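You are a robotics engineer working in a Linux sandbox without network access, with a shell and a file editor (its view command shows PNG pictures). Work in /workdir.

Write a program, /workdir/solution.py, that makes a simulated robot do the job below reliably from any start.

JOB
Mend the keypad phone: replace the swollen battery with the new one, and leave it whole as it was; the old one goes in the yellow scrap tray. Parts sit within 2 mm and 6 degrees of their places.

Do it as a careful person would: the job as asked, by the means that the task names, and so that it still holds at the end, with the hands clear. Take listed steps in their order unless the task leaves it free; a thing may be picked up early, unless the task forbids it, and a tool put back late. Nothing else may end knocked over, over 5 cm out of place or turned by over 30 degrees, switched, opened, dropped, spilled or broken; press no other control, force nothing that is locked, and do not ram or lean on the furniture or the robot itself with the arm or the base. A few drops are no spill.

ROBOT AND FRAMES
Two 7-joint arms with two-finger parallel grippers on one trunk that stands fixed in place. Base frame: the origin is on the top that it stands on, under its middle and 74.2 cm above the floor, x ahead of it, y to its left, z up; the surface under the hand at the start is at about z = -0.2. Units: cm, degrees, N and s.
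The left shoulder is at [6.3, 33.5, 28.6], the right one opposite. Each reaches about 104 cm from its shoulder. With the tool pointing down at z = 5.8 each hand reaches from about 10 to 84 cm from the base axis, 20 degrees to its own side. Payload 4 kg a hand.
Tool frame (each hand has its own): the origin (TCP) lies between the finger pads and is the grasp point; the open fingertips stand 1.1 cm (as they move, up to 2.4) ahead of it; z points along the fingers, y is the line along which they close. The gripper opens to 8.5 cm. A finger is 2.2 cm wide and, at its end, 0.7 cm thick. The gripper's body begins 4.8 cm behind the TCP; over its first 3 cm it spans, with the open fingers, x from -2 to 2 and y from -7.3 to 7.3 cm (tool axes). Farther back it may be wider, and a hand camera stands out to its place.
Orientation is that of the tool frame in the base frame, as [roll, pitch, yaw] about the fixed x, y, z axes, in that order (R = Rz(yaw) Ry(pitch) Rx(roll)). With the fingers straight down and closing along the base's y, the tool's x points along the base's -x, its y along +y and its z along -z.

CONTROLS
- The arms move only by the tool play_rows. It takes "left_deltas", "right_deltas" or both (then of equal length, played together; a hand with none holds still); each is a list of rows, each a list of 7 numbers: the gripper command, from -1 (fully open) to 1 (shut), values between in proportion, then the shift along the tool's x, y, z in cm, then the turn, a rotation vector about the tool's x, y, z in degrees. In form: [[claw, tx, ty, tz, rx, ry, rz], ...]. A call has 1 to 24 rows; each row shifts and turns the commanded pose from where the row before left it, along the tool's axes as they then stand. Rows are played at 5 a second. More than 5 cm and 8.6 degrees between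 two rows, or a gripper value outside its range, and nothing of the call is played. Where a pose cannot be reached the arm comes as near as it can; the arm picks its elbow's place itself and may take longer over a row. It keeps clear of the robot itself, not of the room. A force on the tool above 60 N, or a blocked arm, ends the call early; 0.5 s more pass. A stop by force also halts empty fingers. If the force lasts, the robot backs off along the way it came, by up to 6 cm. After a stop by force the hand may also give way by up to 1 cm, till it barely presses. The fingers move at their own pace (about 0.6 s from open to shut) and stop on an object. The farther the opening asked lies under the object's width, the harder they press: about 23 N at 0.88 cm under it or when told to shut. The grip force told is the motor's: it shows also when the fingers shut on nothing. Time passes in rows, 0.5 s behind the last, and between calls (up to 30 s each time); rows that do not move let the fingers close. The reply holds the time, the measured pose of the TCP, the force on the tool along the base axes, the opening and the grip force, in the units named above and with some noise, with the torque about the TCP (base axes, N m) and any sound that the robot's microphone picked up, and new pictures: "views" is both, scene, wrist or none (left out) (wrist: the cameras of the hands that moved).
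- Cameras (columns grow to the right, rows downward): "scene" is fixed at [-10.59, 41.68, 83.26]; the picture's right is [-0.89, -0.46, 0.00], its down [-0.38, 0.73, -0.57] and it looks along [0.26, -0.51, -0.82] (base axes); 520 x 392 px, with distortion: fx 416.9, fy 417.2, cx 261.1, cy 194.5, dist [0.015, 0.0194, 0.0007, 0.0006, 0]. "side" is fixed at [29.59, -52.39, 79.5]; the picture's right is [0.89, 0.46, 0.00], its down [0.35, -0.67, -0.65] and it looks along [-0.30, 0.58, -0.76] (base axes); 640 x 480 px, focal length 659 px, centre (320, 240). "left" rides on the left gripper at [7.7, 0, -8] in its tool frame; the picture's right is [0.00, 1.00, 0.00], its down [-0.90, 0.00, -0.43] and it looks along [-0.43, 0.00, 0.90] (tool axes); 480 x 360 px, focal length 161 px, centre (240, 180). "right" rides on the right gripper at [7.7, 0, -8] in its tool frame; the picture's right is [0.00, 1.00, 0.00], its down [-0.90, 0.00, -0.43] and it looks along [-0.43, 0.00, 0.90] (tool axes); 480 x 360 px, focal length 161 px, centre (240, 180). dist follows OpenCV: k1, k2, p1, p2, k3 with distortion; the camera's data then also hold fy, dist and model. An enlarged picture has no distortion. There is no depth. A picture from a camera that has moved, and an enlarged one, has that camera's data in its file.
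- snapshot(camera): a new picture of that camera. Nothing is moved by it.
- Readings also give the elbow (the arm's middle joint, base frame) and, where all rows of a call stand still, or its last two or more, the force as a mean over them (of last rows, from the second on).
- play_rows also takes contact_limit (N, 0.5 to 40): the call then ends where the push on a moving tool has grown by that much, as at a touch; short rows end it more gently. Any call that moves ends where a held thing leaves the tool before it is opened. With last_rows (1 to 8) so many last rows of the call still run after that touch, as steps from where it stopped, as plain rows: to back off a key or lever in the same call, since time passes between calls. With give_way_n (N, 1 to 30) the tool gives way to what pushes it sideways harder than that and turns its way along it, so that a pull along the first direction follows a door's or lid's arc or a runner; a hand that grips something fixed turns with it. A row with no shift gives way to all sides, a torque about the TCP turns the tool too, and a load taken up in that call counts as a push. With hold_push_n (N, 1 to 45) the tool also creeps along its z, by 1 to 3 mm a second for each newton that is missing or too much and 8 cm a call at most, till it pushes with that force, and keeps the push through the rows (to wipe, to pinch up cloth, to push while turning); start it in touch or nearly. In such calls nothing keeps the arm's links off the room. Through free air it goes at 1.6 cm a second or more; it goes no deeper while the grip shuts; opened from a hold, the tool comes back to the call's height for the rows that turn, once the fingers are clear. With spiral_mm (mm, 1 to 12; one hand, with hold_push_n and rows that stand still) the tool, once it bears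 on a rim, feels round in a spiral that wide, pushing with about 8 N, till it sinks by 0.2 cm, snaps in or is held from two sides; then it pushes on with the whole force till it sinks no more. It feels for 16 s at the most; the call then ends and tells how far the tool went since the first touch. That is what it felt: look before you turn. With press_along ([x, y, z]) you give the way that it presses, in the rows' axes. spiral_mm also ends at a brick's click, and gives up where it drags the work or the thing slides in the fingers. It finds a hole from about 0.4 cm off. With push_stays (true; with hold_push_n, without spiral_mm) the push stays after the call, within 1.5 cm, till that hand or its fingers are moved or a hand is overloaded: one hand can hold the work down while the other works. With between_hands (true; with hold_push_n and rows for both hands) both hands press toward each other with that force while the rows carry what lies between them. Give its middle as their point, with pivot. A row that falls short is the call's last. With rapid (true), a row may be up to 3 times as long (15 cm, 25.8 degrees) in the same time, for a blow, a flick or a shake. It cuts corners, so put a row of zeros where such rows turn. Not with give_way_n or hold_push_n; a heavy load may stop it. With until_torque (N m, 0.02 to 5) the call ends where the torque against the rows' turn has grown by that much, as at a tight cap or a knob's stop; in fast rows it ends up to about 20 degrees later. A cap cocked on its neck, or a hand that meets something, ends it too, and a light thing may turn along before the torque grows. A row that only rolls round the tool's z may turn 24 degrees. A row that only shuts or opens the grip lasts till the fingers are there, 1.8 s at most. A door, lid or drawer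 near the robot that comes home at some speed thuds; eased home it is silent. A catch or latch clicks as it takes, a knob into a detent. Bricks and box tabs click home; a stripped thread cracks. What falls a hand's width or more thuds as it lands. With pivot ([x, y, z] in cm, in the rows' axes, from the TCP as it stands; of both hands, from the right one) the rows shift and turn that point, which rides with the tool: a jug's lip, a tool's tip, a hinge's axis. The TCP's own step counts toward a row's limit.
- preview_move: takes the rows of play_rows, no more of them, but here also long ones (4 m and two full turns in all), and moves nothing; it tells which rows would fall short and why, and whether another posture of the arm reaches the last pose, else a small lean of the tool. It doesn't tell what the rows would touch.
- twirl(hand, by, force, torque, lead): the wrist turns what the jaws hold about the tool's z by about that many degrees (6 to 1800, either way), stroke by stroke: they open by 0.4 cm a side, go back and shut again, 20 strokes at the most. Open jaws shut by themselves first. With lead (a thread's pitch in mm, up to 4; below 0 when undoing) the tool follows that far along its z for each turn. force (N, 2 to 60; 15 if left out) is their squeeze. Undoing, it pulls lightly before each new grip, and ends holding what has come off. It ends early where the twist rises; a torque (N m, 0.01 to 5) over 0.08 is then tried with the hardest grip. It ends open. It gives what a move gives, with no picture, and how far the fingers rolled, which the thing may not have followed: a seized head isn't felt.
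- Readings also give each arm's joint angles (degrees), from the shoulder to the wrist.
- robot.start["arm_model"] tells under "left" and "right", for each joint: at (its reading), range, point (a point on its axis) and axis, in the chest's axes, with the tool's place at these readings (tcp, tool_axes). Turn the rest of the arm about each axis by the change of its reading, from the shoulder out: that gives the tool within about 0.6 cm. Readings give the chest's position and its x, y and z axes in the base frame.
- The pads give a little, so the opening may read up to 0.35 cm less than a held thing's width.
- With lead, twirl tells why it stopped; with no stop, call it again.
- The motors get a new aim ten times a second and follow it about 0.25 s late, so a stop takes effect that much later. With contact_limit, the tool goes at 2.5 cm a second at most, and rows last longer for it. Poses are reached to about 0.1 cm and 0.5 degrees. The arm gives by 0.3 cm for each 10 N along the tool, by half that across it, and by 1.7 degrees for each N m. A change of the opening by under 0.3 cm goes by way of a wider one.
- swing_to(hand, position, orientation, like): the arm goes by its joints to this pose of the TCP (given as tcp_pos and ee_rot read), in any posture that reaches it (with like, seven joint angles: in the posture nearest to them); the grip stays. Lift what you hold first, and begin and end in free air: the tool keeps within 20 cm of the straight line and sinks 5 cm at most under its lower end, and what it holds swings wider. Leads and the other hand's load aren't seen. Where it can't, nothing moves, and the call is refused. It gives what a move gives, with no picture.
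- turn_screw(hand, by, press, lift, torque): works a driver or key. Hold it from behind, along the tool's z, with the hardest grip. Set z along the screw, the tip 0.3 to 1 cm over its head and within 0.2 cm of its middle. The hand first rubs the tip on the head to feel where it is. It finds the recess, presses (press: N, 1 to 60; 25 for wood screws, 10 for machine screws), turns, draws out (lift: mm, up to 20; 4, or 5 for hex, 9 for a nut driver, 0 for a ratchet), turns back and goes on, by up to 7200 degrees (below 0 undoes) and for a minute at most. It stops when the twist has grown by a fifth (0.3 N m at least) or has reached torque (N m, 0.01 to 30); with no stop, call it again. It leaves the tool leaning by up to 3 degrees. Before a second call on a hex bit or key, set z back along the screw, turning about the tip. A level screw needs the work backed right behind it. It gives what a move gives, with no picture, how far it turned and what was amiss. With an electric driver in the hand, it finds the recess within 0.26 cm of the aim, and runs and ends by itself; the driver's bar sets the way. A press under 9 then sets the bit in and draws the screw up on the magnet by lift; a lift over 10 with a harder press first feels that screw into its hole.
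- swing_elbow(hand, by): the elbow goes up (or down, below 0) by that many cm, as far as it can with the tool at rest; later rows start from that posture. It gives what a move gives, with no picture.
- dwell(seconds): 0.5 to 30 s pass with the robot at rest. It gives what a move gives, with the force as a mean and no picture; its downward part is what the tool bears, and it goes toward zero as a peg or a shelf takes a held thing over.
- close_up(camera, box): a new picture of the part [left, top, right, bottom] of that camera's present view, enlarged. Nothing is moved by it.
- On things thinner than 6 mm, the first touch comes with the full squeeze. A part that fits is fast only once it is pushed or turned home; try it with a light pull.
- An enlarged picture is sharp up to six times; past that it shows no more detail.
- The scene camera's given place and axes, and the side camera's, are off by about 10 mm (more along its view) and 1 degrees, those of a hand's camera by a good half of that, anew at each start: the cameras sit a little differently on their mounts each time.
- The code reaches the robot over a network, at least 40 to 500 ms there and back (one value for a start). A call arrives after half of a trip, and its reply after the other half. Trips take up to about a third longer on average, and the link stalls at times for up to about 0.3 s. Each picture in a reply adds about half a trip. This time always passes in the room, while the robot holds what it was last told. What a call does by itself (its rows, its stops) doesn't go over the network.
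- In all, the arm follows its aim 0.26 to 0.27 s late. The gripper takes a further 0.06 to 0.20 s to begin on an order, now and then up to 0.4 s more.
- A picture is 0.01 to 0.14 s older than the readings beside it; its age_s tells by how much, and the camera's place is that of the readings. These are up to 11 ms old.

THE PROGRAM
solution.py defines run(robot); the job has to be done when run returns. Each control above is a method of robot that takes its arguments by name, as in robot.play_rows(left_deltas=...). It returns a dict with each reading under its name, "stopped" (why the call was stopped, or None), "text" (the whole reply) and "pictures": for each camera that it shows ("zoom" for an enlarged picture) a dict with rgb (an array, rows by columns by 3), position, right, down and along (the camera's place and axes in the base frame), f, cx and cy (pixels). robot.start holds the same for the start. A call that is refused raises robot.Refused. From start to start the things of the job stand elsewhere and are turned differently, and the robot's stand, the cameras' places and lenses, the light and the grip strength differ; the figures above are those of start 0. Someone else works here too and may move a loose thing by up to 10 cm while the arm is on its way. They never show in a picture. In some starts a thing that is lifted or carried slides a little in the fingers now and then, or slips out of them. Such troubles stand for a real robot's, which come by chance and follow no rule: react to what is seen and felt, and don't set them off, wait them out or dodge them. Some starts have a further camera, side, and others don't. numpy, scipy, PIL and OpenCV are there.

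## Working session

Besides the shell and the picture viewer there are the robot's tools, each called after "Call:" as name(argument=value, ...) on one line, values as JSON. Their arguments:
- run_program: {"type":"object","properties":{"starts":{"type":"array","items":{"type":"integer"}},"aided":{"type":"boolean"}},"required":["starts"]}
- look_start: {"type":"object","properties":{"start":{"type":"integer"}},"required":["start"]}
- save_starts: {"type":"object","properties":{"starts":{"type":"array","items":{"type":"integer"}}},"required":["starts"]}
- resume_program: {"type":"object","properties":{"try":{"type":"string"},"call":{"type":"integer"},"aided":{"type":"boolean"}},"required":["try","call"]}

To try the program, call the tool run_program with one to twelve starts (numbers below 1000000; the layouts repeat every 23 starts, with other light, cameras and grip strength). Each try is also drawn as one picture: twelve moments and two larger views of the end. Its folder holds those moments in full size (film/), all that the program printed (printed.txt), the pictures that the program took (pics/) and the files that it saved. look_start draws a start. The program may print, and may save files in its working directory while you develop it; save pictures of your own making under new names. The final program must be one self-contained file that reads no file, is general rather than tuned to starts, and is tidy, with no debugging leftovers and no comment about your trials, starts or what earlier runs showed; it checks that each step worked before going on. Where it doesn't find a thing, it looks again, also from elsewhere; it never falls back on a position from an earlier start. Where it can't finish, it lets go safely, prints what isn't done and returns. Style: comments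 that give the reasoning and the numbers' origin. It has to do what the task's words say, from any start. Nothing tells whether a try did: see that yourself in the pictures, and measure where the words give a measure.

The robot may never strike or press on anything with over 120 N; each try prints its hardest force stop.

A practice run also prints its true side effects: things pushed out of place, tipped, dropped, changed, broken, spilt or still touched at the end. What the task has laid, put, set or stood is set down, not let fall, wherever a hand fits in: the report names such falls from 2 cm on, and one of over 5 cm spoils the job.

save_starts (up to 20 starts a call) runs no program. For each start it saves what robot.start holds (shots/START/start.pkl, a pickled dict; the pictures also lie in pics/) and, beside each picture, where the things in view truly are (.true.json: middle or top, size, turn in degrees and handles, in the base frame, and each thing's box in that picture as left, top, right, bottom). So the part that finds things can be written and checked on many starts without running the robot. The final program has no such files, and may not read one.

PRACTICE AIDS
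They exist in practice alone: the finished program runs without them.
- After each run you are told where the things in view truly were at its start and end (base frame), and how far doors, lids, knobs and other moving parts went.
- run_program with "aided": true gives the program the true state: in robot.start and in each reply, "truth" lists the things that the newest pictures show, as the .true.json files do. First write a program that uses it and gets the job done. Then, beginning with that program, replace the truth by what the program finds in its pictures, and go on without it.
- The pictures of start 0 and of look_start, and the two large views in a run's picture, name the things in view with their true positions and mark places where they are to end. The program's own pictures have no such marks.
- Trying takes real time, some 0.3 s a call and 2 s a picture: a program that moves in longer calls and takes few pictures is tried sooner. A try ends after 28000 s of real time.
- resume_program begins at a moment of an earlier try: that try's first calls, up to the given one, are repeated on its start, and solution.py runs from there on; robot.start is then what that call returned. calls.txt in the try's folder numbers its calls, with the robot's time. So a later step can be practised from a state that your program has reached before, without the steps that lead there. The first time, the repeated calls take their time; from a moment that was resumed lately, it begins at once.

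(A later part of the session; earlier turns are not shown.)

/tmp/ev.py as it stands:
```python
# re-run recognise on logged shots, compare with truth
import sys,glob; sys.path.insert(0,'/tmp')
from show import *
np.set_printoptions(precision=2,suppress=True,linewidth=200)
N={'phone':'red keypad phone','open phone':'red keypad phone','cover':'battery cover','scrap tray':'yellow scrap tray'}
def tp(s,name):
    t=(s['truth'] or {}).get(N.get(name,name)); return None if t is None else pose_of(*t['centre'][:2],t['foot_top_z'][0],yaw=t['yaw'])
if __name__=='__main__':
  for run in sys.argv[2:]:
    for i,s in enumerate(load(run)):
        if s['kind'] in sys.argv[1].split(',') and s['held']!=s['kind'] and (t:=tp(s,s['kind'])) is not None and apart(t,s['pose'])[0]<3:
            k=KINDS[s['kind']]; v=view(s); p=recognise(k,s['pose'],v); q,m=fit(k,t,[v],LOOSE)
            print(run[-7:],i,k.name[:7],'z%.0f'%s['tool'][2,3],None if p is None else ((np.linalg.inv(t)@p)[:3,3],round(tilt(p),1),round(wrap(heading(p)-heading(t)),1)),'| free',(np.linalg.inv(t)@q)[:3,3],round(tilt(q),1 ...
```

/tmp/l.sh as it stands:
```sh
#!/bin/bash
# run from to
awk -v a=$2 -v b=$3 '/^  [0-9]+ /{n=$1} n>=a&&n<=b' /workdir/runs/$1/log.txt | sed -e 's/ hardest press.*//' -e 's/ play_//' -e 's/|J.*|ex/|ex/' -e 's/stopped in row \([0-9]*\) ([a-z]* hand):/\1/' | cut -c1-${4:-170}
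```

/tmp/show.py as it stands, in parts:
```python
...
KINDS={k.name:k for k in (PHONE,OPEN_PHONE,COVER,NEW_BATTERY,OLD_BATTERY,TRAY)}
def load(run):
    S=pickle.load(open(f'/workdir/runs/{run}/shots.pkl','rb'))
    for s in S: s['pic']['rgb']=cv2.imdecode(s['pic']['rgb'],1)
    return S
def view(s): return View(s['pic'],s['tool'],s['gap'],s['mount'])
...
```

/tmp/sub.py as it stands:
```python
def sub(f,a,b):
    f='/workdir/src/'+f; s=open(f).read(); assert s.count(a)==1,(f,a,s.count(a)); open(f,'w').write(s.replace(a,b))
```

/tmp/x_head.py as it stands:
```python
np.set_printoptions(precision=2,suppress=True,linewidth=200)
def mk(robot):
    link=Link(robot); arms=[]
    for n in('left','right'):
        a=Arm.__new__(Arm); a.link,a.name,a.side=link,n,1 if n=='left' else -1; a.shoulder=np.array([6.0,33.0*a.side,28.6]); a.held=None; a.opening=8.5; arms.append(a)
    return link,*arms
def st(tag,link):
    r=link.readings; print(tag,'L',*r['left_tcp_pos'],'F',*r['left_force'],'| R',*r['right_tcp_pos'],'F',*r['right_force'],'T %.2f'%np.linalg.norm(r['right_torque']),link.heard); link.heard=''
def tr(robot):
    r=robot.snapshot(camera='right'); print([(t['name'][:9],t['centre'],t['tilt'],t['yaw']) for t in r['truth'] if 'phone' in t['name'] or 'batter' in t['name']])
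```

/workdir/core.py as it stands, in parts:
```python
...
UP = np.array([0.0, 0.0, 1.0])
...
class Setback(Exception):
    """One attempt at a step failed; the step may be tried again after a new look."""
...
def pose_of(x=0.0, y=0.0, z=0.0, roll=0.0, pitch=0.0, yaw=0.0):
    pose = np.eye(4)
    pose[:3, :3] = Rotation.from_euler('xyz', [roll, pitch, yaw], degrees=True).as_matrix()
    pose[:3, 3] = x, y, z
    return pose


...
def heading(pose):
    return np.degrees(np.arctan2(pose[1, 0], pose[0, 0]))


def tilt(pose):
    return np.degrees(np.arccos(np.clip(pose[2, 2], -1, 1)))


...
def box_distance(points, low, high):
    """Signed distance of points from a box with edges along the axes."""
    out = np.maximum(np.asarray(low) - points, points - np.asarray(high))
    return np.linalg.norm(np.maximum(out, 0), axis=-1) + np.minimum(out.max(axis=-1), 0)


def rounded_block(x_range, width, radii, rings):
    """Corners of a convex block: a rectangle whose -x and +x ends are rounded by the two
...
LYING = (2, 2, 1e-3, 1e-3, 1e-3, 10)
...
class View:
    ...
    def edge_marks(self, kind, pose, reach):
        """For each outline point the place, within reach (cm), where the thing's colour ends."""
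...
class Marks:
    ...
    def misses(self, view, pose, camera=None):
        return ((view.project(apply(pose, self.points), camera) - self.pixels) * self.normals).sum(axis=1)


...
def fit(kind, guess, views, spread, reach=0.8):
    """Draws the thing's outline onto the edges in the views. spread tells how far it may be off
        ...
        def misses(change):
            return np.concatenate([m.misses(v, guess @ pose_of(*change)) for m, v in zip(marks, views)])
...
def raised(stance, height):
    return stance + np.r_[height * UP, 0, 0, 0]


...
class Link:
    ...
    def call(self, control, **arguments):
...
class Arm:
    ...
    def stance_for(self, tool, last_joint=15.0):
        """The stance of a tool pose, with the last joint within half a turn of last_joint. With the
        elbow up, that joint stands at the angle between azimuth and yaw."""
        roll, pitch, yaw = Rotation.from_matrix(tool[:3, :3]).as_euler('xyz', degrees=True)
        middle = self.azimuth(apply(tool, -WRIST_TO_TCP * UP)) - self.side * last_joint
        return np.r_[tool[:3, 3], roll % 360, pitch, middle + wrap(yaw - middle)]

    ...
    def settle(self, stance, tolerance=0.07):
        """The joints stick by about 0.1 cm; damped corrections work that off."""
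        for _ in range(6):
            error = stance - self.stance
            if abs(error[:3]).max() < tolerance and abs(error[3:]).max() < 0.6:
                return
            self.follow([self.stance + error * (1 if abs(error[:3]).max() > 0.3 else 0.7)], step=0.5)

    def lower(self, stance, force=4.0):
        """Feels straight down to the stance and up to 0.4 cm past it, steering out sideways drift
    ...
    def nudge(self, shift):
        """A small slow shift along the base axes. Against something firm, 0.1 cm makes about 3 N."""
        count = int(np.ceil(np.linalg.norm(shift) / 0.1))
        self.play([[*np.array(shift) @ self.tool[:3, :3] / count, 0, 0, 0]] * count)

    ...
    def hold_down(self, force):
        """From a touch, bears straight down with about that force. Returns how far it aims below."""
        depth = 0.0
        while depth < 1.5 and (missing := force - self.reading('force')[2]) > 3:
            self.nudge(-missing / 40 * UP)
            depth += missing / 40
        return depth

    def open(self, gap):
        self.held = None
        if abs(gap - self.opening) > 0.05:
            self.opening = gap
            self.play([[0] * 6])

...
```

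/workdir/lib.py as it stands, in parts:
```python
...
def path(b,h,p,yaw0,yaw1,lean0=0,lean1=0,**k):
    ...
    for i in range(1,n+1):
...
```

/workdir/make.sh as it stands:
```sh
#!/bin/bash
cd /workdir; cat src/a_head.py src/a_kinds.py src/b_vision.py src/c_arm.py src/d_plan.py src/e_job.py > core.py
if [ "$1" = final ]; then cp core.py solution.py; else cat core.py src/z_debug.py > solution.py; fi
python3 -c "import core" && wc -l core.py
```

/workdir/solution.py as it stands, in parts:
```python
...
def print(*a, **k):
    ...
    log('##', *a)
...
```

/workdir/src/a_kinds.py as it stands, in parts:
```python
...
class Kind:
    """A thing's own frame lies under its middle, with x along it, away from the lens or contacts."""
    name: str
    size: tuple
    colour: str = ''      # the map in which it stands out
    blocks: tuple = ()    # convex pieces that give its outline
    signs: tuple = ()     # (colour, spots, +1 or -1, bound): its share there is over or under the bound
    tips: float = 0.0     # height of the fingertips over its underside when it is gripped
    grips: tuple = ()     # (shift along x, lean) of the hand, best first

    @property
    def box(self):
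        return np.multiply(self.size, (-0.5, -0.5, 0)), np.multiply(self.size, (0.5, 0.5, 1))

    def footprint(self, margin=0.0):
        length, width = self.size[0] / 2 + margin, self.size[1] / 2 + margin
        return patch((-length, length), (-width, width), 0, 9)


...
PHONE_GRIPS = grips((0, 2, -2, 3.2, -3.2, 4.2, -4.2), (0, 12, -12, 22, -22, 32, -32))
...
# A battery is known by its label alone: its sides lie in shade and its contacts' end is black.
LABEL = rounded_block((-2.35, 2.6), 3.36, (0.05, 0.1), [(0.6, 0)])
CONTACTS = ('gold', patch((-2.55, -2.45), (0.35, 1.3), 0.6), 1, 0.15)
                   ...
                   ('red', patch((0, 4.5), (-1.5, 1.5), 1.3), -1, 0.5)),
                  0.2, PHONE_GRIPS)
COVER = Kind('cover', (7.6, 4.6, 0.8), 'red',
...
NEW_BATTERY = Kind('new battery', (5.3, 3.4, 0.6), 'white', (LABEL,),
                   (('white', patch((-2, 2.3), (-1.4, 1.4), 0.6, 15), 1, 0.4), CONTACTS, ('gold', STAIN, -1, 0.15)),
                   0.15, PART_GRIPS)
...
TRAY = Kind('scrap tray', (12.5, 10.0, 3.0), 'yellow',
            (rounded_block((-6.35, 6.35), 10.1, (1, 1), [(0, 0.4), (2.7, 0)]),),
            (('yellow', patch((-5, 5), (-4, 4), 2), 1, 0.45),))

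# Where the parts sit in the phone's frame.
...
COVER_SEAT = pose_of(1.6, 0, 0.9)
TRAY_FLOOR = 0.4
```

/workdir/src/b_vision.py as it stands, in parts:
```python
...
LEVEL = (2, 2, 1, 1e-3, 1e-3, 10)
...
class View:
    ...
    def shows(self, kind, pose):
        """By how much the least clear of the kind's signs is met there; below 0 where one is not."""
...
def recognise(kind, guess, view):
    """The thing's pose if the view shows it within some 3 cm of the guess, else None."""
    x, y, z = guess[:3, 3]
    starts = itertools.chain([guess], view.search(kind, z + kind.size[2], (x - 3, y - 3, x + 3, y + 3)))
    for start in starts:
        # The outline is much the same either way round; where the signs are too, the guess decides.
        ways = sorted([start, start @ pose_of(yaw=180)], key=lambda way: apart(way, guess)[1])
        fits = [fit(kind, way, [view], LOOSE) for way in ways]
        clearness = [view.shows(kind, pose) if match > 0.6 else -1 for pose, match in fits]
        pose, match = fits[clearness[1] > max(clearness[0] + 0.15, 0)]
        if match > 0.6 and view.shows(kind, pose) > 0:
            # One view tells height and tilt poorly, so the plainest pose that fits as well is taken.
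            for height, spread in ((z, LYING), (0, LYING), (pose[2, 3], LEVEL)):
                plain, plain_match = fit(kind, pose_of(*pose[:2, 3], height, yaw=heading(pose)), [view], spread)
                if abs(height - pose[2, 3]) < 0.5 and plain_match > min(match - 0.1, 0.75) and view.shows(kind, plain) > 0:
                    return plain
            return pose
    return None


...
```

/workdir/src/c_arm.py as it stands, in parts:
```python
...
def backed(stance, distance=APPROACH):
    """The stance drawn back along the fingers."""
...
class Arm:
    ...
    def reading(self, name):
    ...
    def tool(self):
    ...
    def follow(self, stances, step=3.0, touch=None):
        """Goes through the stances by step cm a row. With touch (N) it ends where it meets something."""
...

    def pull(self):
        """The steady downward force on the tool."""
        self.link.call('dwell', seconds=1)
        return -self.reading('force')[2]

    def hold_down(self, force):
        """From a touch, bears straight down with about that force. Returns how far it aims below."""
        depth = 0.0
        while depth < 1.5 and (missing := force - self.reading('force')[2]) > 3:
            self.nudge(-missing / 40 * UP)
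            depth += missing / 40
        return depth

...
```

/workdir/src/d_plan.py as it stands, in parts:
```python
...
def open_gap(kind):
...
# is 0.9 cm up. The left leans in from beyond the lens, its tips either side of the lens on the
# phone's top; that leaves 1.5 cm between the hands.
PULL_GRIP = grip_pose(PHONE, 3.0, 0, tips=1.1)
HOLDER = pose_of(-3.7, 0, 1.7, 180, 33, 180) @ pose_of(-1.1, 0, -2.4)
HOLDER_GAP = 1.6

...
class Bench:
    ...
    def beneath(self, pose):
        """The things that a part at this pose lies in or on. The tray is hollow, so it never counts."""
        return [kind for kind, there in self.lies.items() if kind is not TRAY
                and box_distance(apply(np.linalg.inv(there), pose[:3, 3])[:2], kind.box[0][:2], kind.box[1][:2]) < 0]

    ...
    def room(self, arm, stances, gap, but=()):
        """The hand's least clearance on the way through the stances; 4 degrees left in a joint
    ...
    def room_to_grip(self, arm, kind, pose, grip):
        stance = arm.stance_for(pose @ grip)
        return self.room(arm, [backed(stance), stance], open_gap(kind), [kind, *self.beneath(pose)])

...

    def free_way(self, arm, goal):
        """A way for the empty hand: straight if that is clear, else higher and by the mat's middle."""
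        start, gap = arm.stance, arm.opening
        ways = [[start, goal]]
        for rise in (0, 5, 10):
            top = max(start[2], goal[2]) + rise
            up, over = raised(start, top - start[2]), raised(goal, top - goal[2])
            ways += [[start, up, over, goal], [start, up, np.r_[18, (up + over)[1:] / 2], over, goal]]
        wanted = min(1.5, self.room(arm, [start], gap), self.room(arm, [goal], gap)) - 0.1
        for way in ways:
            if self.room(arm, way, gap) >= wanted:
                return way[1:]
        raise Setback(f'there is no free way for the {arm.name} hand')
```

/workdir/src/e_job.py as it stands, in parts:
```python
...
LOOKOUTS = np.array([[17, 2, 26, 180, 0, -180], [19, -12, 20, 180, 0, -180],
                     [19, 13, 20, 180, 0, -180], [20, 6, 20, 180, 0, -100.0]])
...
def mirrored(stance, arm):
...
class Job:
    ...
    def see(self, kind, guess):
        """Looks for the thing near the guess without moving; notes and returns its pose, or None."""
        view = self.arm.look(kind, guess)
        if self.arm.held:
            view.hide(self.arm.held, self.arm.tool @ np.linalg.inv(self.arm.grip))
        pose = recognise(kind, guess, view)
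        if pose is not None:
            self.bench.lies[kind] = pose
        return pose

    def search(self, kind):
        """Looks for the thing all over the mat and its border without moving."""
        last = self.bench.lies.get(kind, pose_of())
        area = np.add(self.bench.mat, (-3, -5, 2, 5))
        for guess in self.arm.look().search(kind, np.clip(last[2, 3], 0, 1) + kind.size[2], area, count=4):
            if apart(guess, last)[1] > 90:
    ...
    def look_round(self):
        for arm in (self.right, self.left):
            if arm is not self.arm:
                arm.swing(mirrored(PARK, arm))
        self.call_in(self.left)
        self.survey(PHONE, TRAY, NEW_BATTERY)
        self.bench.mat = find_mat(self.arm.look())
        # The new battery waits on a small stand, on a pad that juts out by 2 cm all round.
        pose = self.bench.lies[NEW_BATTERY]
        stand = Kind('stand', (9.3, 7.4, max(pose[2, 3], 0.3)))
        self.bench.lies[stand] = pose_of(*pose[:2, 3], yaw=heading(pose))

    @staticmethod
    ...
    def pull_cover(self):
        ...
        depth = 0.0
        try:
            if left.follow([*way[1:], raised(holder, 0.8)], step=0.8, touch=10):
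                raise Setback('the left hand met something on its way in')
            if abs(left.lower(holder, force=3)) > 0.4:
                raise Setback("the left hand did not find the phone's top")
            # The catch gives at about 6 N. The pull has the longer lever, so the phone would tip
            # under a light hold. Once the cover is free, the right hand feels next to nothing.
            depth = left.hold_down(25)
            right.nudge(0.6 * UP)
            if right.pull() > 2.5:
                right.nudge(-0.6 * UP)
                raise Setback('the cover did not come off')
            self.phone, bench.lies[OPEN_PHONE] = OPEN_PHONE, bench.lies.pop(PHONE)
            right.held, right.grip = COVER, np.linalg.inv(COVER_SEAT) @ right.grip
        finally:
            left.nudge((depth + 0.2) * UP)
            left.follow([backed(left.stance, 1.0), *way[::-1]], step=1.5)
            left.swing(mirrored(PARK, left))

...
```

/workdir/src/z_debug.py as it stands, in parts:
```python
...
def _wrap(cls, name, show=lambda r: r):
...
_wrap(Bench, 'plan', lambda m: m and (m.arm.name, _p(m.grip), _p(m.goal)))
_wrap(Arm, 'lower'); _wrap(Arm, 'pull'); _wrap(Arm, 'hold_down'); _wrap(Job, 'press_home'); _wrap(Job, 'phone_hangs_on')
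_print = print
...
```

Call:
run_program(starts=[46,49,51], aided=true)

```text
start 46: the program ran to its end; ended at 351 s after 153 calls; force stops 1, the hardest at 60 N; side effects: none; picture: runs/026_start46/film.png
truly, at the start (base frame, cm): red keypad phone middle [12.1, -2.3, 0.9], turned -110.0 degrees; new battery middle [12.5, -17.0, 1.5], turned -90.0 degrees; battery cover middle [11.6, -3.8, 1.3], turned -110.0 degrees; scrap top [5.0, 14.7, 0.4], turned -126.0 degrees; leaflet middle [34.6, 0.4, 13.1], turned -92.0 degrees; enamel mug middle [37.0, -31.0, 3.8], turned -125.0 degrees
truly, at the end (base frame, cm): red keypad phone middle [16.7, -4.8, 0.9], turned -115.0 degrees; new battery middle [12.6, -17.0, 1.5], turned -90.0 degrees; battery cover middle [18.3, 6.4, 0.4], turned -116.0 degrees; swollen battery middle [5.0, 14.7, 0.7], turned -145.0 degrees; scrap top [5.0, 14.7, 0.4], turned -126.0 degrees; enamel mug middle [37.0, -31.0, 3.8], turned -125.0 degrees; bench supply middle [12.9, -51.5, 6.6], turned -90.0 degrees; sticky notes middle [35.0, 48.0, 0.3], turned -73.0 degrees; leaflet middle [34.6, 0.4, 13.1], turned -92.0 degrees; yellow scrap tray middle [5.0, 14.7, 1.5], turned -126.0 degrees; back shell middle [4.2, 57.5, 1.4], turned -90.0 degrees; red plug middle [-5.5, -47.0, 0.3], turned 0.0 degrees
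127 the fingers closed to 2.44 cm, not on the new battery
138 the fingers closed to 2.42 cm, not on the new battery
149 the fingers closed to 2.43 cm, not on the new battery
149 Giving up (3 attempts failed). Not done: put the new battery in; put the cover on; put the phone back; clear the hands away
cpu 26 looks 43 elbow 28

start 49: the program ran to its end; ended at 332 s after 158 calls; force stops 0; side effects: none; picture: runs/026_start49/film.png
truly, at the start (base frame, cm): red keypad phone middle [17.3, 2.4, 0.9], turned -125.0 degrees; new battery middle [12.5, -17.0, 1.5], turned -90.0 degrees; battery cover middle [16.4, 1.1, 1.3], turned -125.0 degrees; scrap top [9.6, 18.7, 0.4], turned -116.0 degrees; leaflet middle [34.1, 0.0, 13.1], turned -90.0 degrees; enamel mug middle [37.0, -31.0, 3.8], turned -125.0 degrees; sticky notes middle [35.0, 48.0, 0.3], turned -73.0 degrees; yellow scrap tray middle [9.6, 18.7, 1.5], turned -116.0 degrees
truly, at the end (base frame, cm): red keypad phone middle [16.5, -4.5, 0.9], turned -116.0 degrees; new battery middle [13.2, -17.0, 1.5], turned -91.0 degrees; battery cover middle [16.1, 7.2, 0.4], turned -115.0 degrees; swollen battery middle [9.4, 18.7, 0.7], turned -145.0 degrees; scrap top [9.6, 18.7, 0.4], turned -116.0 degrees; enamel mug middle [37.0, -31.0, 3.8], turned -125.0 degrees; bench supply middle [12.9, -51.5, 6.6], turned -90.0 degrees; sticky notes middle [35.0, 48.0, 0.3], turned -73.0 degrees; yellow scrap tray middle [9.6, 18.7, 1.5], turned -116.0 degrees; leaflet middle [34.1, 0.0, 13.1], turned -90.0 degrees; back shell middle [4.2, 57.5, 1.4], turned -90.0 degrees
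131 the fingers closed to 2.47 cm, not on the new battery
142 the fingers closed to 2.45 cm, not on the new battery
154 the fingers closed to 2.44 cm, not on the new battery
154 Giving up (3 attempts failed). Not done: put the new battery in; put the cover on; put the phone back; clear the hands away
cpu 23 looks 43 elbow 28

start 51: the program ran to its end; ended at 60 s after 29 calls; force stops 0; side effects: none; picture: runs/026_start51/film.png
truly, at the start (base frame, cm): red keypad phone middle [9.9, -0.4, 0.9], turned -93.0 degrees; new battery middle [12.5, -17.0, 1.5], turned -90.0 degrees; battery cover middle [9.8, -2.0, 1.3], turned -93.0 degrees; scrap top [4.8, 14.5, 0.4], turned -104.0 degrees; leaflet middle [34.8, 2.5, 13.1], turned -89.0 degrees; enamel mug middle [37.0, -31.0, 3.8], turned -125.0 degrees; bench supply middle [12.9, -51.5, 6.6], turned -90.0 degrees
truly, at the end (base frame, cm): red keypad phone middle [9.9, -0.4, 0.9], turned -93.0 degrees; new battery middle [12.5, -17.0, 1.5], turned -90.0 degrees; battery cover middle [9.8, -2.0, 1.3], turned -93.0 degrees; scrap top [4.8, 14.5, 0.4], turned -104.0 degrees; enamel mug middle [37.0, -31.0, 3.8], turned -125.0 degrees; bench supply middle [12.9, -51.5, 6.6], turned -90.0 degrees; sticky notes middle [35.0, 48.0, 0.3], turned -73.0 degrees; leaflet middle [34.8, 2.5, 13.1], turned -89.0 degrees; yellow scrap tray middle [4.8, 14.5, 1.5], turned -104.0 degrees; back shell middle [4.2, 57.5, 1.4], turned -90.0 degrees; red plug middle [-5.5, -47.0, 0.3], turned 0.0 degrees
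27 there is no free way for the left hand
27 there is no free way for the left hand
27 there is no free way for the left hand
27 Giving up (3 attempts failed). Not done: take the cover off; put the swollen battery in the tray; put the new battery in; put the cover on; put the phone back; clear the hands away
cpu 13 looks 14 elbow 13
```

```bash
cd /workdir; /tmp/l.sh 026_start46 74 84; echo ...; /tmp/l.sh 026_start46 116 128;  echo; /tmp/l.sh 026_start49 75 82; echo; /tmp/l.sh 026_start51 17 29
```

```text
  74 173s l 18.46 -1.39 4.3 | 179.6 33.4 64.4 |F 15.7 |g 1.65 0.7 |ex 27 
  75 175s l 18.5 -1.42 4.3 | 179.6 33.5 64.3 |F 23.9 |g 1.65 0.4 |ex 28 
    HOLD_DOWN 0.8775000000000001 0.0s
  76 177s r 15.28 -7.62 3.92 | -179.9 0.3 -115.5 |F -0.9 |g 4.58 31.6 |ex 16  heard: pop
  77 178s r dwell 15.27 -7.63 3.91 | -179.9 0.3 -115.5 |F -0.5 |g 4.58 31.4 |ex 16 stopped (left hand): the force on the tool passed its limit at 60 N (the readings are f
    PULL 0.5 0.0s
  78 181s l 18.51 -1.41 5.29 | 179.5 33.7 64.3 |F -0.2 |g 1.64 0.1 |ex 27 
  79 185s l 19.73 11.68 19.47 | 179.8 32.9 64.5 |F 0.2 |g 1.64 0.0 |ex 8 
  80 189s l swing 27.99 35.01 27.06 | 180.0 0.0 0.1 |F 0.7 |g 1.64 0.1 |ex 0 
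  81 192s r 15.31 -7.65 4.7 | -179.9 0.3 -115.4 |F 0.4 |g 4.58 30.8 |ex 16 
  82 196s r 17.54 5.05 4.71 | -179.9 0.2 -115.5 |F 0.4 |g 4.58 31.4 |ex 19 
  83 199s r 17.5 5.1 3.27 | -179.9 0.3 -115.5 |F -0.9 |g 4.58 30.4 |ex 19 
  84 200s r 17.58 5.03 3.09 | -179.9 0.3 -115.5 |F 0.6 |g 4.58 31.2 |ex 19 
...
  116 267s r swing 28.02 -35.03 26.99 | -179.9 0.2 0.0 |F -0.2 |g 4.28 0.0 |ex 0 
  117 269s l 27.99 34.99 27.05 | 180.0 0.0 0.1 |F -0.3 |g 8.5 0.1 |ex 0 
  118 275s l swing 16.97 1.98 26.0 | 179.8 0.1 -180.0 |F 0.8 |g 8.5 0.0 |ex 8 
  119 277s l 17.05 2.02 26.0 | -179.9 -0.3 -179.9 |F -0.5 |g 8.5 0.0 |ex 8 
  120 LOOK #34 open phone
    SEE open phone (16.73 -4.76 0.31 | 0.0 0.0 -115.5) TRUE (16.7 -4.8 0.0 | tilt 0 yaw -115.0) match 1.00 signs [0.96 0.33]
  121 LOOK #35 new battery
    SEE new battery (12.55 -16.76 1.61 | 0.0 0.0 -90.1) TRUE (12.5 -17.0 1.2 | tilt 0 yaw -90.0) match 0.81 signs [0.97 0.91 0.  ]
    PLAN ('left', '(0.00 0.00 2.48 | 180.0 0.0 0.0)', '(16.10 -6.07 1.21 | 0.0 0.0 -115.5)') 0.1s
  122 281s l 17.06 2.02 26.01 | -179.9 -0.3 -179.9 |F -0.9 |g 4.52 0.1 |ex 8 
  123 285s l 12.52 -16.81 10.11 | -179.6 0.0 -90.2 |F -0.1 |g 4.52 0.0 |ex 6 
  124 LOOK #36 new battery
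    SEE new battery (12.64 -17.19 1.61 | 0.0 -0.0 -90.0) TRUE (12.5 -17.0 1.2 | tilt 0 yaw -90.0) match 0.84 signs [0.97 0.49 0.  ]
  125 289s l 12.69 -17.13 5.28 | 179.9 -0.3 -89.8 |F 0.4 |g 4.52 0.1 |ex 7 
  126 291s l 12.63 -17.21 4.07 | 179.7 0.2 -89.8 |F 0.9 |g 4.52 0.1 |ex 7 
  127 293s l 12.62 -17.24 4.13 | 179.7 0.1 -90.3 |F 1.8 |g 2.44 0.1 |ex 7 
## the fingers closed to 2.44 cm, not on the new battery
  128 294s l 12.62 -17.23 4.11 | 179.7 0.1 -90.3 |F 0.0 |g 4.32 0.1 |ex 7 

  75 158s l 18.42 -0.94 4.28 | 179.7 33.4 64.6 |F 22.4 |g 1.62 0.3 |ex 28 
    HOLD_DOWN 0.86 0.0s
  76 160s r 15.31 -7.45 3.9 | -179.8 0.0 -115.3 |F 0.1 |g 4.61 35.9 |ex 16  heard: pop
  77 162s r dwell 15.31 -7.46 3.89 | -179.8 -0.1 -115.3 |F -0.3 |g 4.61 36.4 |ex 16 
    PULL 0.3 0.0s
  78 165s l 18.37 -0.99 4.58 | 180.0 33.0 65.0 |F -0.4 |g 1.59 0.1 |ex 27 
  79 168s l 19.85 12.15 19.31 | 179.8 33.0 64.6 |F -0.2 |g 1.59 0.1 |ex 9 
  80 172s l swing 28.05 35.03 27.0 | 179.9 0.1 0.0 |F 0.2 |g 1.59 0.1 |ex 0 
  81 175s r 15.28 -7.35 4.59 | -179.8 0.0 -115.4 |F 0.0 |g 4.61 37.1 |ex 16 
  82 179s r 15.43 5.95 4.46 | -179.8 -0.1 -115.3 |F 0.2 |g 4.61 36.3 |ex 17 

  17 LOOK #7 phone
    SEE phone (9.98 -0.45 0.81 | -0.0 -0.0 -92.5) TRUE (9.9 -0.4 0.0 | tilt 0 yaw -93.0) match 0.77 signs [1.   0.43]
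    CAL (0.11 -0.36 0.76 | -0.4 -0.5 -0.1) (9.91 -0.29 0.00 | 0.0 0.0 -92.7) TRUE (9.9 -0.4 0.0 | tilt 0 yaw -93.0) misfit 0.068
  18 41s l 17.03 2.12 25.98 | -179.6 -0.1 179.8 |F -0.2 |g 8.52 0.1 |ex 8 
  19 LOOK #8 phone
    SEE phone (9.90 -0.30 0.00 | 0.0 -0.0 -92.6) TRUE (9.9 -0.4 0.0 | tilt 0 yaw -93.0) match 0.99 signs [1.   0.28]
  20 42s l 16.95 1.98 25.97 | -179.7 -0.1 179.8 |F 0.8 |g 8.52 0.1 |ex 8 
  21 LOOK #9 None
  22 LOOK #10 scrap tray
    SEE scrap tray (4.83 14.65 0.00 | 0.0 -0.0 76.1) TRUE (4.8 14.5 0.0 | tilt 0 yaw -104.0) match 0.85 signs [0.93]
  23 45s l 17.05 2.02 26.07 | 179.7 0.1 -179.7 |F -0.1 |g 8.52 0.0 |ex 8 
  24 LOOK #11 None
  25 LOOK #12 new battery
    SEE new battery (12.43 -16.58 1.71 | 0.0 0.0 -89.9) TRUE (12.5 -17.0 1.2 | tilt 0 yaw -90.0) match 0.80 signs [0.98 0.91 0.  ]
  26 LOOK #13 None
## done: find the things
    PLAN ('left', '(5.35 0.00 2.72 | 180.0 32.0 0.0)', '(17.20 -4.80 0.00 | 0.0 0.0 -115.0)') 1.7s
  27 50s l 17.04 2.03 26.06 | 179.7 0.1 -179.6 |F 0.5 |g 5.71 0.0 |ex 8 
## there is no free way for the left hand
    PLAN ('left', '(5.35 0.00 2.72 | 180.0 32.0 0.0)', '(17.20 -4.80 0.00 | 0.0 0.0 -115.0)') 1.2s
## there is no free way for the left hand
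    PLAN ('left', '(5.35 0.00 2.72 | 180.0 32.0 0.0)', '(17.20 -4.80 0.00 | 0.0 0.0 -115.0)') 1.4s
## there is no free way for the left hand
## Giving up (3 attempts failed). Not done: take the cover off; put the swollen battery in the tray; put the new battery in; put the cover on; put the phone back; clear t
  28 54s l 20.03 1.87 21.92 | 179.8 0.1 -179.7 |F 0.0 |g 5.71 0.1 |ex 9 
  29 60s l swing 27.95 35.04 27.02 | 179.9 0.0 0.2 |F 0.3 |g 5.71 0.1 |ex -1 
```

```bash
cd /workdir; cat > /tmp/x.py <<'E'
def run(robot):
    link,left,right=mk(robot); left.opening=1.6; right.opening=3.6
    st('0',link)
    for i in range(4):
        r=link.call('dwell',seconds=.7); st('dwell %s'%r['stopped'],link)
    for i in range(6):
        try: right.nudge(0.1*UP)
        except Setback as e: print(e)
        st('pull',link)
    for i in range(4):
        r=link.call('dwell',seconds=.7); st('dwell %s'%r['stopped'],link)
    tr(robot)
E
cat core.py /tmp/x_head.py /tmp/x.py > solution.py
cat > /tmp/s.py <<'E'
import sys; sys.path.insert(0,'/tmp')
from ev import *
D={}
for run in('025_start49','025_start46','026_start49','026_start46'):
    for s in load(run):
        if s['kind'] in('new battery','swollen battery') and s['tool'][2,3]<12 and (t:=tp(s,s['kind'])) is not None and not s['held']:
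            k=KINDS[s['kind']]; v=view(s); p,m=fit(k,t,[v],LYING); mk=v.edge_marks(k,p,.2); d=mk.misses(v,p); P=mk.points
            # outward excess per side, in cm on the label's plane
            ex=[-np.median(d[c]) for c in (P[:,0]<-2.3,P[:,0]>2.55,P[:,1]<-1.65,P[:,1]>1.65)]
            print(run[-7:],k.name[:7],np.array(ex),(np.linalg.inv(t)@p)[:2,3])
E
python3 /tmp/s.py
```

```text
start49 swollen [-0.   -0.    0.02  0.01] [ 0.08 -0.16]
start49 swollen [-0.   -0.    0.02  0.01] [ 0.07 -0.16]
start49 swollen [-0.   -0.    0.02  0.02] [ 0.07 -0.14]
start49 swollen [0.   0.   0.02 0.02] [ 0.08 -0.13]
start49 swollen [-0.   -0.    0.02  0.01] [ 0.06 -0.14]
start49 swollen [ 0.   -0.    0.02  0.01] [ 0.06 -0.14]
start49 swollen [0.   0.   0.01 0.01] [ 0.07 -0.13]
start49 swollen [ 0.02  0.02 -0.   -0.  ] [ 0.07 -0.15]
start49 new bat [0.01 0.   0.03 0.03] [ 0.18 -0.14]
start49 new bat [-0.   -0.    0.02  0.02] [ 0.21 -0.03]
start46 swollen [ 0.   -0.    0.02  0.02] [0.13 0.1 ]
start46 swollen [-0.01 -0.01 -0.01 -0.  ] [0.1  0.06]
start46 new bat [0.01 0.01 0.03 0.03] [0.06 0.15]
start46 new bat [ 0.   -0.    0.02  0.02] [-0.01  0.19]
start49 swollen [0.01 0.01 0.02 0.02] [-0.   -0.14]
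start49 swollen [0.03 0.03 0.   0.  ] [ 0.11 -0.15]
start49 new bat [-0.   -0.    0.03  0.02] [ 0.15 -0.12]
start49 new bat [0.01 0.01 0.03 0.03] [ 0.15 -0.07]
start49 new bat [-0.    0.    0.03  0.03] [ 0.15 -0.07]
start46 swollen [0.01 0.   0.02 0.02] [0.1  0.04]
start46 swollen [-0.   -0.01  0.   -0.  ] [0.1  0.09]
start46 new bat [0.   0.   0.03 0.03] [0.06 0.15]
start46 new bat [0.01 0.01 0.03 0.03] [0.02 0.19]
start46 new bat [0.01 0.01 0.03 0.03] [0.01 0.1 ]
```

Call:
resume_program(try="026_start46", call=75, aided=true)

```text
start 46: the program ran to its end; ended at 191 s after 15 calls; force stops 0; side effects: kp body is still touched; kp door is still touched; picture: runs/027_start46/film.png
truly, at the start (base frame, cm): red keypad phone middle [12.1, -2.3, 0.9], turned -110.0 degrees; new battery middle [12.5, -17.0, 1.5], turned -90.0 degrees; battery cover middle [11.6, -3.8, 1.3], turned -110.0 degrees; scrap top [5.0, 14.7, 0.4], turned -126.0 degrees; leaflet middle [34.6, 0.4, 13.1], turned -92.0 degrees; enamel mug middle [37.0, -31.0, 3.8], turned -125.0 degrees
truly, at the end (base frame, cm): red keypad phone middle [16.6, -4.9, 1.1], turned -116.0 degrees; new battery middle [12.5, -17.0, 1.5], turned -90.0 degrees; battery cover middle [15.9, -6.3, 1.7], turned -116.0 degrees; scrap top [5.0, 14.7, 0.4], turned -126.0 degrees; leaflet middle [34.6, 0.4, 13.1], turned -92.0 degrees; yellow scrap tray middle [5.0, 14.7, 1.5], turned -126.0 degrees; enamel mug middle [37.0, -31.0, 3.8], turned -125.0 degrees; bench supply middle [12.9, -51.5, 6.6], turned -90.0 degrees
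0 L 18.48 -1.43 4.32 F 0.3 1.6 24.0 | R 15.25 -7.64 3.35 F -0.2 -0.4 -0.6 T 0.02 
dwell None L 18.46 -1.46 4.31 F 0.9 3.2 23.6 | R 15.25 -7.64 3.35 F -0.1 0.0 -0.6 T 0.05 
dwell None L 18.47 -1.45 4.35 F -0.1 -0.2 2.4 | R 15.26 -7.64 3.35 F -0.4 -0.1 -0.2 T 0.09 heard: snap
dwell None L 18.47 -1.45 4.35 F 0.0 -0.7 2.2 | R 15.26 -7.64 3.35 F 0.0 -0.2 0.4 T 0.05 
dwell None L 18.47 -1.45 4.35 F -0.2 -1.1 2.6 | R 15.26 -7.64 3.35 F 0.0 -0.2 -0.1 T 0.09 
pull L 18.47 -1.44 4.36 F 0.5 -0.5 1.8 | R 15.26 -7.63 3.38 F -0.5 -0.6 -1.5 T 0.09 
pull L 18.46 -1.47 4.34 F -0.7 -1.0 3.3 | R 15.26 -7.63 3.46 F -0.4 0.6 -2.9 T 0.26 
pull L 18.46 -1.47 4.36 F -0.5 -0.3 4.4 | R 15.25 -7.64 3.49 F 0.8 1.2 -3.9 T 0.23 
pull L 18.46 -1.48 4.38 F 0.1 -1.0 3.4 | R 15.23 -7.63 3.53 F 0.7 0.6 -4.4 T 0.28 
pull L 18.46 -1.51 4.43 F -0.3 -1.7 4.5 | R 15.25 -7.65 3.71 F 0.3 1.1 -5.2 T 0.25 
pull L 18.5 -1.48 4.42 F -0.3 0.5 3.8 | R 15.31 -7.63 3.76 F 0.0 -0.1 -5.2 T 0.32 
dwell None L 18.49 -1.5 4.43 F -0.5 -0.7 4.3 | R 15.3 -7.65 3.79 F 0.2 0.9 -5.9 T 0.32 
dwell None L 18.48 -1.5 4.43 F -0.6 -1.3 4.8 | R 15.3 -7.65 3.79 F 0.5 0.6 -6.4 T 0.28 
dwell None L 18.48 -1.5 4.43 F -1.2 -0.9 4.3 | R 15.3 -7.65 3.8 F 0.0 0.8 -4.8 T 0.30 
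dwell None L 18.48 -1.5 4.43 F -0.4 -0.6 4.2 | R 15.3 -7.65 3.8 F 0.9 0.3 -4.4 T 0.28 
[('red keypa', [16.6, -4.9, 1.1], 3, -116.0), ('new batte', [12.5, -17.0, 1.5], 0, -90.0), ('battery c', [15.9, -6.3, 1.7], 3, -116.0)]
```

```bash
cd /workdir; /tmp/l.sh 026_start46 69 74; cat > /tmp/x.py <<'E'
def run(robot):
    link,left,right=mk(robot); left.opening=1.6; right.opening=3.6
    ph=pose_of(16.65,-4.85,yaw=-115.5)
    def trial(xh,gap,H):
        left.nudge(.6*UP); left.open(gap)
        h=left.stance_for(ph@pose_of(xh,0,1.7,180,33,180)@pose_of(-1.1,0,-2.4))
        left.settle(raised(h,.5),.1); t=left.lower(h,3); link.heard=''; out=[]
        try:
            d=left.hold_down(H)
            for i in range(8):
                r=link.call('dwell',seconds=1); out.append('%.0f%s%s'%(r['left_force'][2],'!' if r['stopped'] else '',link.heard.replace('heard: ','')));link.heard=''
                if r['left_force'][2]<H/2: d=0;break
        except Setback as e: out.append('STOP'); d=0
        print(xh,gap,H,'touch %.2f'%t,*out,'R',link.readings['right_force']); left.nudge((d+.1)*UP)
    for a in((-3.7,1.6,14),(-3.7,1.6,19),(-3.7,1.6,25),(-3.2,1.6,19),(-3.2,1.6,25),(-3.2,.3,19),(-3.2,.3,25),(-3.2,2.6,25)): trial(*a)
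    tr(robot)
E
cat core.py /tmp/x_head.py /tmp/x.py > solution.py
```

```text
  69 164s l 18.72 -0.42 6.74 | -179.9 32.9 64.6 |F -0.5 |g 1.65 0.1 |ex 26 
  70 166s l 18.3 -1.28 5.04 | -179.9 32.9 64.6 |F 0.7 |g 1.65 0.0 |ex 27 
  71 168s l 18.34 -1.31 4.78 | 179.6 33.1 64.4 |F 0.1 |g 1.65 0.0 |ex 27 
  72 169s l 18.38 -1.34 4.45 | -179.9 32.9 64.7 |F 0.8 |g 1.65 0.1 |ex 27 
  73 171s l 18.38 -1.36 4.32 | -179.9 32.9 64.7 |F -0.8 |g 1.65 0.0 |ex 27 3 touch
    LOWER 0.008080516873426369 0.0s
  74 173s l 18.46 -1.39 4.3 | 179.6 33.4 64.4 |F 15.7 |g 1.65 0.7 |ex 27 
```

Call:
resume_program(try="026_start46", call=73, aided=true)

```text
start 46: the program ran to its end; ended at 403 s after 127 calls; force stops 0; side effects: kp body is still touched; kp door is still touched; picture: runs/028_start46/film.png
truly, at the start (base frame, cm): red keypad phone middle [12.1, -2.3, 0.9], turned -110.0 degrees; new battery middle [12.5, -17.0, 1.5], turned -90.0 degrees; battery cover middle [11.6, -3.8, 1.3], turned -110.0 degrees; scrap top [5.0, 14.7, 0.4], turned -126.0 degrees; leaflet middle [34.6, 0.4, 13.1], turned -92.0 degrees; enamel mug middle [37.0, -31.0, 3.8], turned -125.0 degrees
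truly, at the end (base frame, cm): red keypad phone middle [16.6, -4.8, 0.8], turned -115.0 degrees; new battery middle [12.5, -17.0, 1.5], turned -90.0 degrees; battery cover middle [15.9, -6.3, 1.3], turned -115.0 degrees; scrap top [5.0, 14.7, 0.4], turned -126.0 degrees; leaflet middle [34.6, 0.4, 13.1], turned -92.0 degrees; yellow scrap tray middle [5.0, 14.7, 1.5], turned -126.0 degrees; enamel mug middle [37.0, -31.0, 3.8], turned -125.0 degrees; bench supply middle [12.9, -51.5, 6.6], turned -90.0 degrees
-3.7 1.6 14 touch 0.02 14 25 13pop 15 12 10 14 13 R [-0.4, 0.7, -0.4]
-3.7 1.6 19 touch 0.01 16 16 13 16 20 18 15 18 R [0.6, 0.2, 0.5]
-3.7 1.6 25 touch 0.03 22 27 22 25 22 28 25 23 R [-0.4, -0.7, -0.3]
-3.2 1.6 19 touch 0.01 17 18 20 20 21 19 19 19 R [0.8, -0.5, 0.7]
-3.2 1.6 25 touch 0.01 23 24 24 20 24pop 23 20 26 R [0.2, 0.3, 0.7]
-3.2 0.3 19 touch 0.01 25snap 24 23 23 23 22 15 21 R [-0.2, 1.1, 0.0]
-3.2 0.3 25 touch 0.02 27 26 26 23 23 23 22pop 16snap R [-0.5, 1.5, 4.4]
-3.2 2.6 25 touch -0.01 26 25 26 26 26 26 25 24 R [-0.1, -0.9, -0.5]
[('red keypa', [16.6, -4.8, 0.8], 0, -115.0), ('new batte', [12.5, -17.0, 1.5], 0, -90.0), ('battery c', [15.9, -6.2, 1.3], 0, -115.0)]
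```

```bash
cd /workdir; python3 - <<'E'
import sys; sys.path.insert(0,'/tmp')
from sub import sub
sub('a_kinds.py','LABEL = rounded_block((-2.35, 2.6), 3.36,','LABEL = rounded_block((-2.32, 2.64), 3.41,')
sub('a_kinds.py','''    grips: tuple = ()     # (shift along x, lean) of the hand, best first
''','''    grips: tuple = ()     # (shift along x, lean) of the hand, best first
    floor: float = 0.0    # height at which a part rests in or on it
''')
sub('a_kinds.py','0.2, PHONE_GRIPS)','0.2, PHONE_GRIPS, floor=0.9)')
sub('a_kinds.py',''', 1, 0.45),))
''',''', 1, 0.45),), floor=0.4)
# The new battery waits on a small block, on a pad that juts out by 2 cm all round.
STAND = Kind('stand', (9.3, 7.4, 1.2), floor=1.2)
''')
sub('a_kinds.py','TRAY_FLOOR = 0.4\n','')
sub('e_job.py','TRAY_FLOOR','TRAY.floor')
sub('b_vision.py','''            # One view tells height and tilt poorly, so the plainest pose that fits as well is taken.
            for height, spread in ((z, LYING), (0, LYING), (pose[2, 3], LEVEL)):
                plain, plain_match = fit(kind, pose_of(*pose[:2, 3], height, yaw=heading(pose)), [view], spread)
                if abs(height - pose[2, 3]) < 0.5 and plain_match > min(match - 0.1, 0.75) and view.shows(kind, plain) > 0:
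                    return plain
            return pose
''','''            # One view tells a tilt poorly, so a level pose that fits as well is preferred.
            level, level_match = fit(kind, pose_of(*pose[:3, 3], yaw=heading(pose)), [view], LEVEL)
            return level if level_match > match - 0.1 else pose
''')
sub('e_job.py','''        pose = recognise(kind, guess, view)
        if pose is not None:
            self.bench.lies[kind] = pose
        return pose
''','''        pose = recognise(kind, guess, view)
        if pose is None:
            return None
        # A view tells a distance to about 2 per cent; what the thing rests on tells it exactly.
        floor = max([other.floor for other in self.bench.beneath(pose) if other is not kind], default=0)
        if abs(pose[2, 3] - floor) < 0.02 * np.linalg.norm(pose[:3, 3] - view.camera[:3, 3]) and tilt(pose) < 1:
            pose = fit(kind, pose_of(*pose[:2, 3], floor, yaw=heading(pose)), [view], LYING)[0]
        self.bench.lies[kind] = pose
        return pose
''')
sub('d_plan.py','''        """The things that a part at this pose lies in or on. The tray is hollow, so it never counts."""
        return [kind for kind, there in self.lies.items() if kind is not TRAY
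                and box_distance(''','''        """The things that a part at this pose lies in or on."""
        return [kind for kind, there in self.lies.items()
                if box_distance(''')
sub('d_plan.py','''        return self.room(arm, [backed(stance), stance], open_gap(kind), [kind, *self.beneath(pose)])''',
'''        supports = [other for other in self.beneath(pose) if other is not TRAY]    # its walls do count
        return self.room(arm, [backed(stance), stance], open_gap(kind), [kind, *supports])''')
sub('e_job.py','''        # The new battery waits on a small stand, on a pad that juts out by 2 cm all round.
        pose = self.bench.lies[NEW_BATTERY]
        stand = Kind('stand', (9.3, 7.4, max(pose[2, 3], 0.3)))
        self.bench.lies[stand] = pose_of(*pose[:2, 3], yaw=heading(pose))
''','''        battery = self.bench.lies[NEW_BATTERY]
        if battery[2, 3] > STAND.floor / 2:
            self.bench.lies[STAND] = pose_of(*battery[:2, 3], yaw=heading(battery))
''')
sub('d_plan.py','HOLDER = pose_of(-3.7,','HOLDER = pose_of(-3.3,')
sub('d_plan.py','HOLDER_GAP = 1.6','HOLDER_GAP = 2.6')
sub('d_plan.py','leaves 1.5 cm between','leaves over 1 cm between')
sub('c_arm.py','''    def pull(self):
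        """The steady downward force on the tool."""
        self.link.call('dwell', seconds=1)
        return -self.reading('force')[2]

''','')
sub('z_debug.py',"_wrap(Arm, 'pull'); ","")
sub('e_job.py','''        depth = 0.0
        try:''','''        try:''')
sub('e_job.py','''            depth = left.hold_down(25)
            right.nudge(0.6 * UP)
            if right.pull() > 2.5:
                right.nudge(-0.6 * UP)
                raise Setback('the cover did not come off')
''','''            for force in (20, 27, 34):
                depth = left.hold_down(force)
                right.nudge(0.5 * UP)
                pull = -right.reading('force')[2]
                left.nudge(depth * UP)
                if pull < 2.5:
                    break
                right.nudge(-0.5 * UP)
            else:
                raise Setback('the cover did not come off')
''')
sub('e_job.py','''            left.nudge((depth + 0.2) * UP)
            left.follow([backed(left.stance, 1.0), *way[::-1]], step=1.5)''','''            left.follow([raised(backed(left.stance, 1.0), 0.3), *way[::-1]], step=1.5)''')
s=open('src/d_plan.py').read()
a=s.index('    def free_way')
s=s[:a]+'''    def free_way(self, arm, goal):
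        """A way for the empty hand: straight if that is clear, else higher and by the mat's middle."""
        start, gap = arm.stance, arm.opening
        ways = [[start, goal]]
        for rise, ahead in itertools.product((0, 5, 10), (False, True)):
            vias = [raised(end, max(start[2], goal[2]) + rise - end[2]) for end in (start, goal)]
            if ahead:
                vias = [np.r_[max(via[0], 17), via[1:]] for via in vias]
            ways += [[start, *vias, goal], [start, vias[0], np.r_[18, sum(vias)[1:] / 2], vias[1], goal]]
        wanted = min(1.5, self.room(arm, [start], gap), self.room(arm, [goal], gap)) - 0.1
        rooms = []
        for way in ways:
            rooms.append(self.room(arm, way, gap))
            if rooms[-1] >= wanted:
                return way[1:]
        if max(rooms) < 0:
            raise Setback(f'there is no free way for the {arm.name} hand')
        return ways[np.argmax(rooms)][1:]
'''+'\n\n'
open('src/d_plan.py','w').write(s)
E
./make.sh; python3 - <<'E'
s=open('/tmp/p.py').read()
s=s.replace("    if m is None: print(); continue\n","""    if m is None: print(); continue
    class A: pass
    arm=m.arm; hov=backed(arm.stance_for(home@m.grip)); arm.opening=5.7
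    for a,g in ((mirrored(LOOKOUTS[0],arm),hov),(hov,mirrored(LOOKOUTS[0],arm))):
        type(arm).stance=property(lambda s:a)
        try: w=b.free_way(arm,g); print('way%d %.1f'%(len(w),b.room(arm,[a,*w],5.7)),end=' ')
        except Setback: print('NOWAY',end=' ')
""")
open('/tmp/p.py','w').write(s)
E
python3 /tmp/p.py | cut -c1-170
```

```text
1257 core.py
0 [12.1 -2.3] -110.0 False 2 l [-4.7 -0.   2.7] [ 12. 180.] [16.6 -4.8] -115 2.1s way1 1.2 way1 1.2 back l cover [17.5  6.7] -115 1.9s
1 [13.4  0.2] -90.0 False 2 r [-4.7 -0.   2.7] [ 12. 180.] [16.6 -4.8] -115 0.8s way3 1.8 way3 1.8 back r cover [17.5  6.7] -115 2.1s
2 [17.2 -2.8] -110.0 False 2 l [0.  0.  2.5] [0. 0.] [16.6 -4.8] -115 0.2s way1 2.2 way1 2.2 back l cover [ 1.5 14.7] -115 4.9s
3 [17.3  2.4] -125.0 False 2 l [0.  0.  2.5] [0. 0.] [16.6 -4.8] -115 0.2s way1 3.3 way1 3.3 back l cover [17.5  6.7] -115 1.5s
4 [16.2  1.6] -69.0 False 2 l [2.  0.  2.5] [0. 0.] [16.6 -4.8] -115 0.2s way1 1.9 way1 1.9 back l cover [17.5  6.7] -115 1.4s
5 [ 9.9 -0.4] -93.0 False 2 l [5.3 0.  2.7] [32.  0.] [17.2 -4.8] -115 1.9s way3 0.6 way3 0.6 back l cover [15.5  6.7] -115 1.4s
6 [14.   6.6] -105.0 False 2 l [0.  0.  2.5] [0. 0.] [16.6 -4.8] -115 0.2s way1 2.3 way1 2.3 back l cover [17.5  6.7] -115 1.7s
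7 [10.9 -0.5] -81.0 False 2 l [4.7 0.  2.7] [12.  0.] [16.6 -4.8] -115 0.7s way3 2.2 way3 2.2 back l cover [17.5  6.7] -115 1.5s
8 [11.8 -4.9] -97.0 False 2 l [2.  0.  2.5] [0. 0.] [16.6 -4.8] -115 0.2s way3 1.6 way3 1.6 back l cover [17.5  6.7] -115 1.5s
9 [13.  -3.4] -127.0 False 2 l [-3.7 -0.   2.7] [ 12. 180.] [16.6 -4.8] -115 0.7s way1 2.0 way1 2.0 back l cover [18.5 21.7] -115 4.1s
10 [11.7 -2.5] -61.0 False 2 l [2.  0.  2.5] [0. 0.] [16.6 -4.8] -115 0.2s way3 1.7 way3 1.7 back l cover [18.5  6.7] -115 1.7s
11 [14.9 -1.2] -100.0 False 2 l [4.7 0.  2.7] [12.  0.] [16.6 -4.8] -115 0.7s way1 2.1 way1 2.1 back l cover [ 0.5 20.7] -85 5.5s
12 [11.1 -4.3] -106.0 False 2 l [3.7 0.  2.7] [12.  0.] [16.6 -4.8] -115 0.5s way3 1.6 way3 1.6 back l cover [18.5  6.7] -115 1.6s
13 [13.5 -1.7] -113.0 False 2 r [-4.7 -0.   2.7] [ 12. 180.] [16.6 -4.8] -115 0.5s way1 2.7 way1 2.7 back r cover [18.5  6.7] -115 1.2s
14 [10.1 -1.5] -95.0 False 2 l [5.  0.  2.7] [22.  0.] [16.6 -4.8] -115 1.3s way4 2.5 way4 2.5 back l cover [17.5  6.7] -115 1.4s
15 [17.1  1.4] -84.0 False 2 l [0.  0.  2.5] [0. 0.] [16.6 -4.8] -115 0.2s way1 2.1 way1 2.1 back l cover [18.5  6.7] -175 3.2s
16 [15.2 -5.5] -95.0 False 2 l [2.  0.  2.5] [0. 0.] [16.6 -4.8] -115 0.1s way1 2.5 way1 2.5 back l cover [ 2.5 12.7] -145 3.7s
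17 [12.5  1.6] -96.0 False 2 l [-4.2  0.   2.5] [0. 0.] [16.6 -4.8] -115 0.3s way1 1.8 way1 1.8 back l cover [17.5  6.7] -115 1.5s
18 [12.1  1.7] -117.0 False 2 l [-3.2 -0.   2.5] [  0. 180.] [16.6 -4.8] -115 0.2s way1 2.2 way1 2.2 back l cover [17.5  6.7] -115 1.4s
19 [14.2 -2.7] -111.0 False 2 l [4.7 0.  2.7] [12.  0.] [16.6 -4.8] -115 0.5s way1 1.4 way1 1.4 back l cover [18.5  6.7] -115 1.2s
20 [15.2  4.5] -72.0 False 2 r [-3.2 -0.   2.5] [  0. 180.] [16.6 -4.8] -115 0.3s way1 1.3 way1 1.3 back r cover [17.5  6.7] -115 1.4s
21 [18.9  2.3] -86.0 False 2 l [-3.2  0.   2.5] [0. 0.] [16.6 -4.8] -115 0.2s way1 3.5 way1 3.5 back l cover [17.5  6.7] -115 1.2s
22 [19.2 -1.8] -90.0 False 2 l [0.  0.  2.5] [0. 0.] [16.6 -4.8] -115 0.7s way1 3.8 way1 3.8 back l cover [17.5  6.7] -115 1.3s
```

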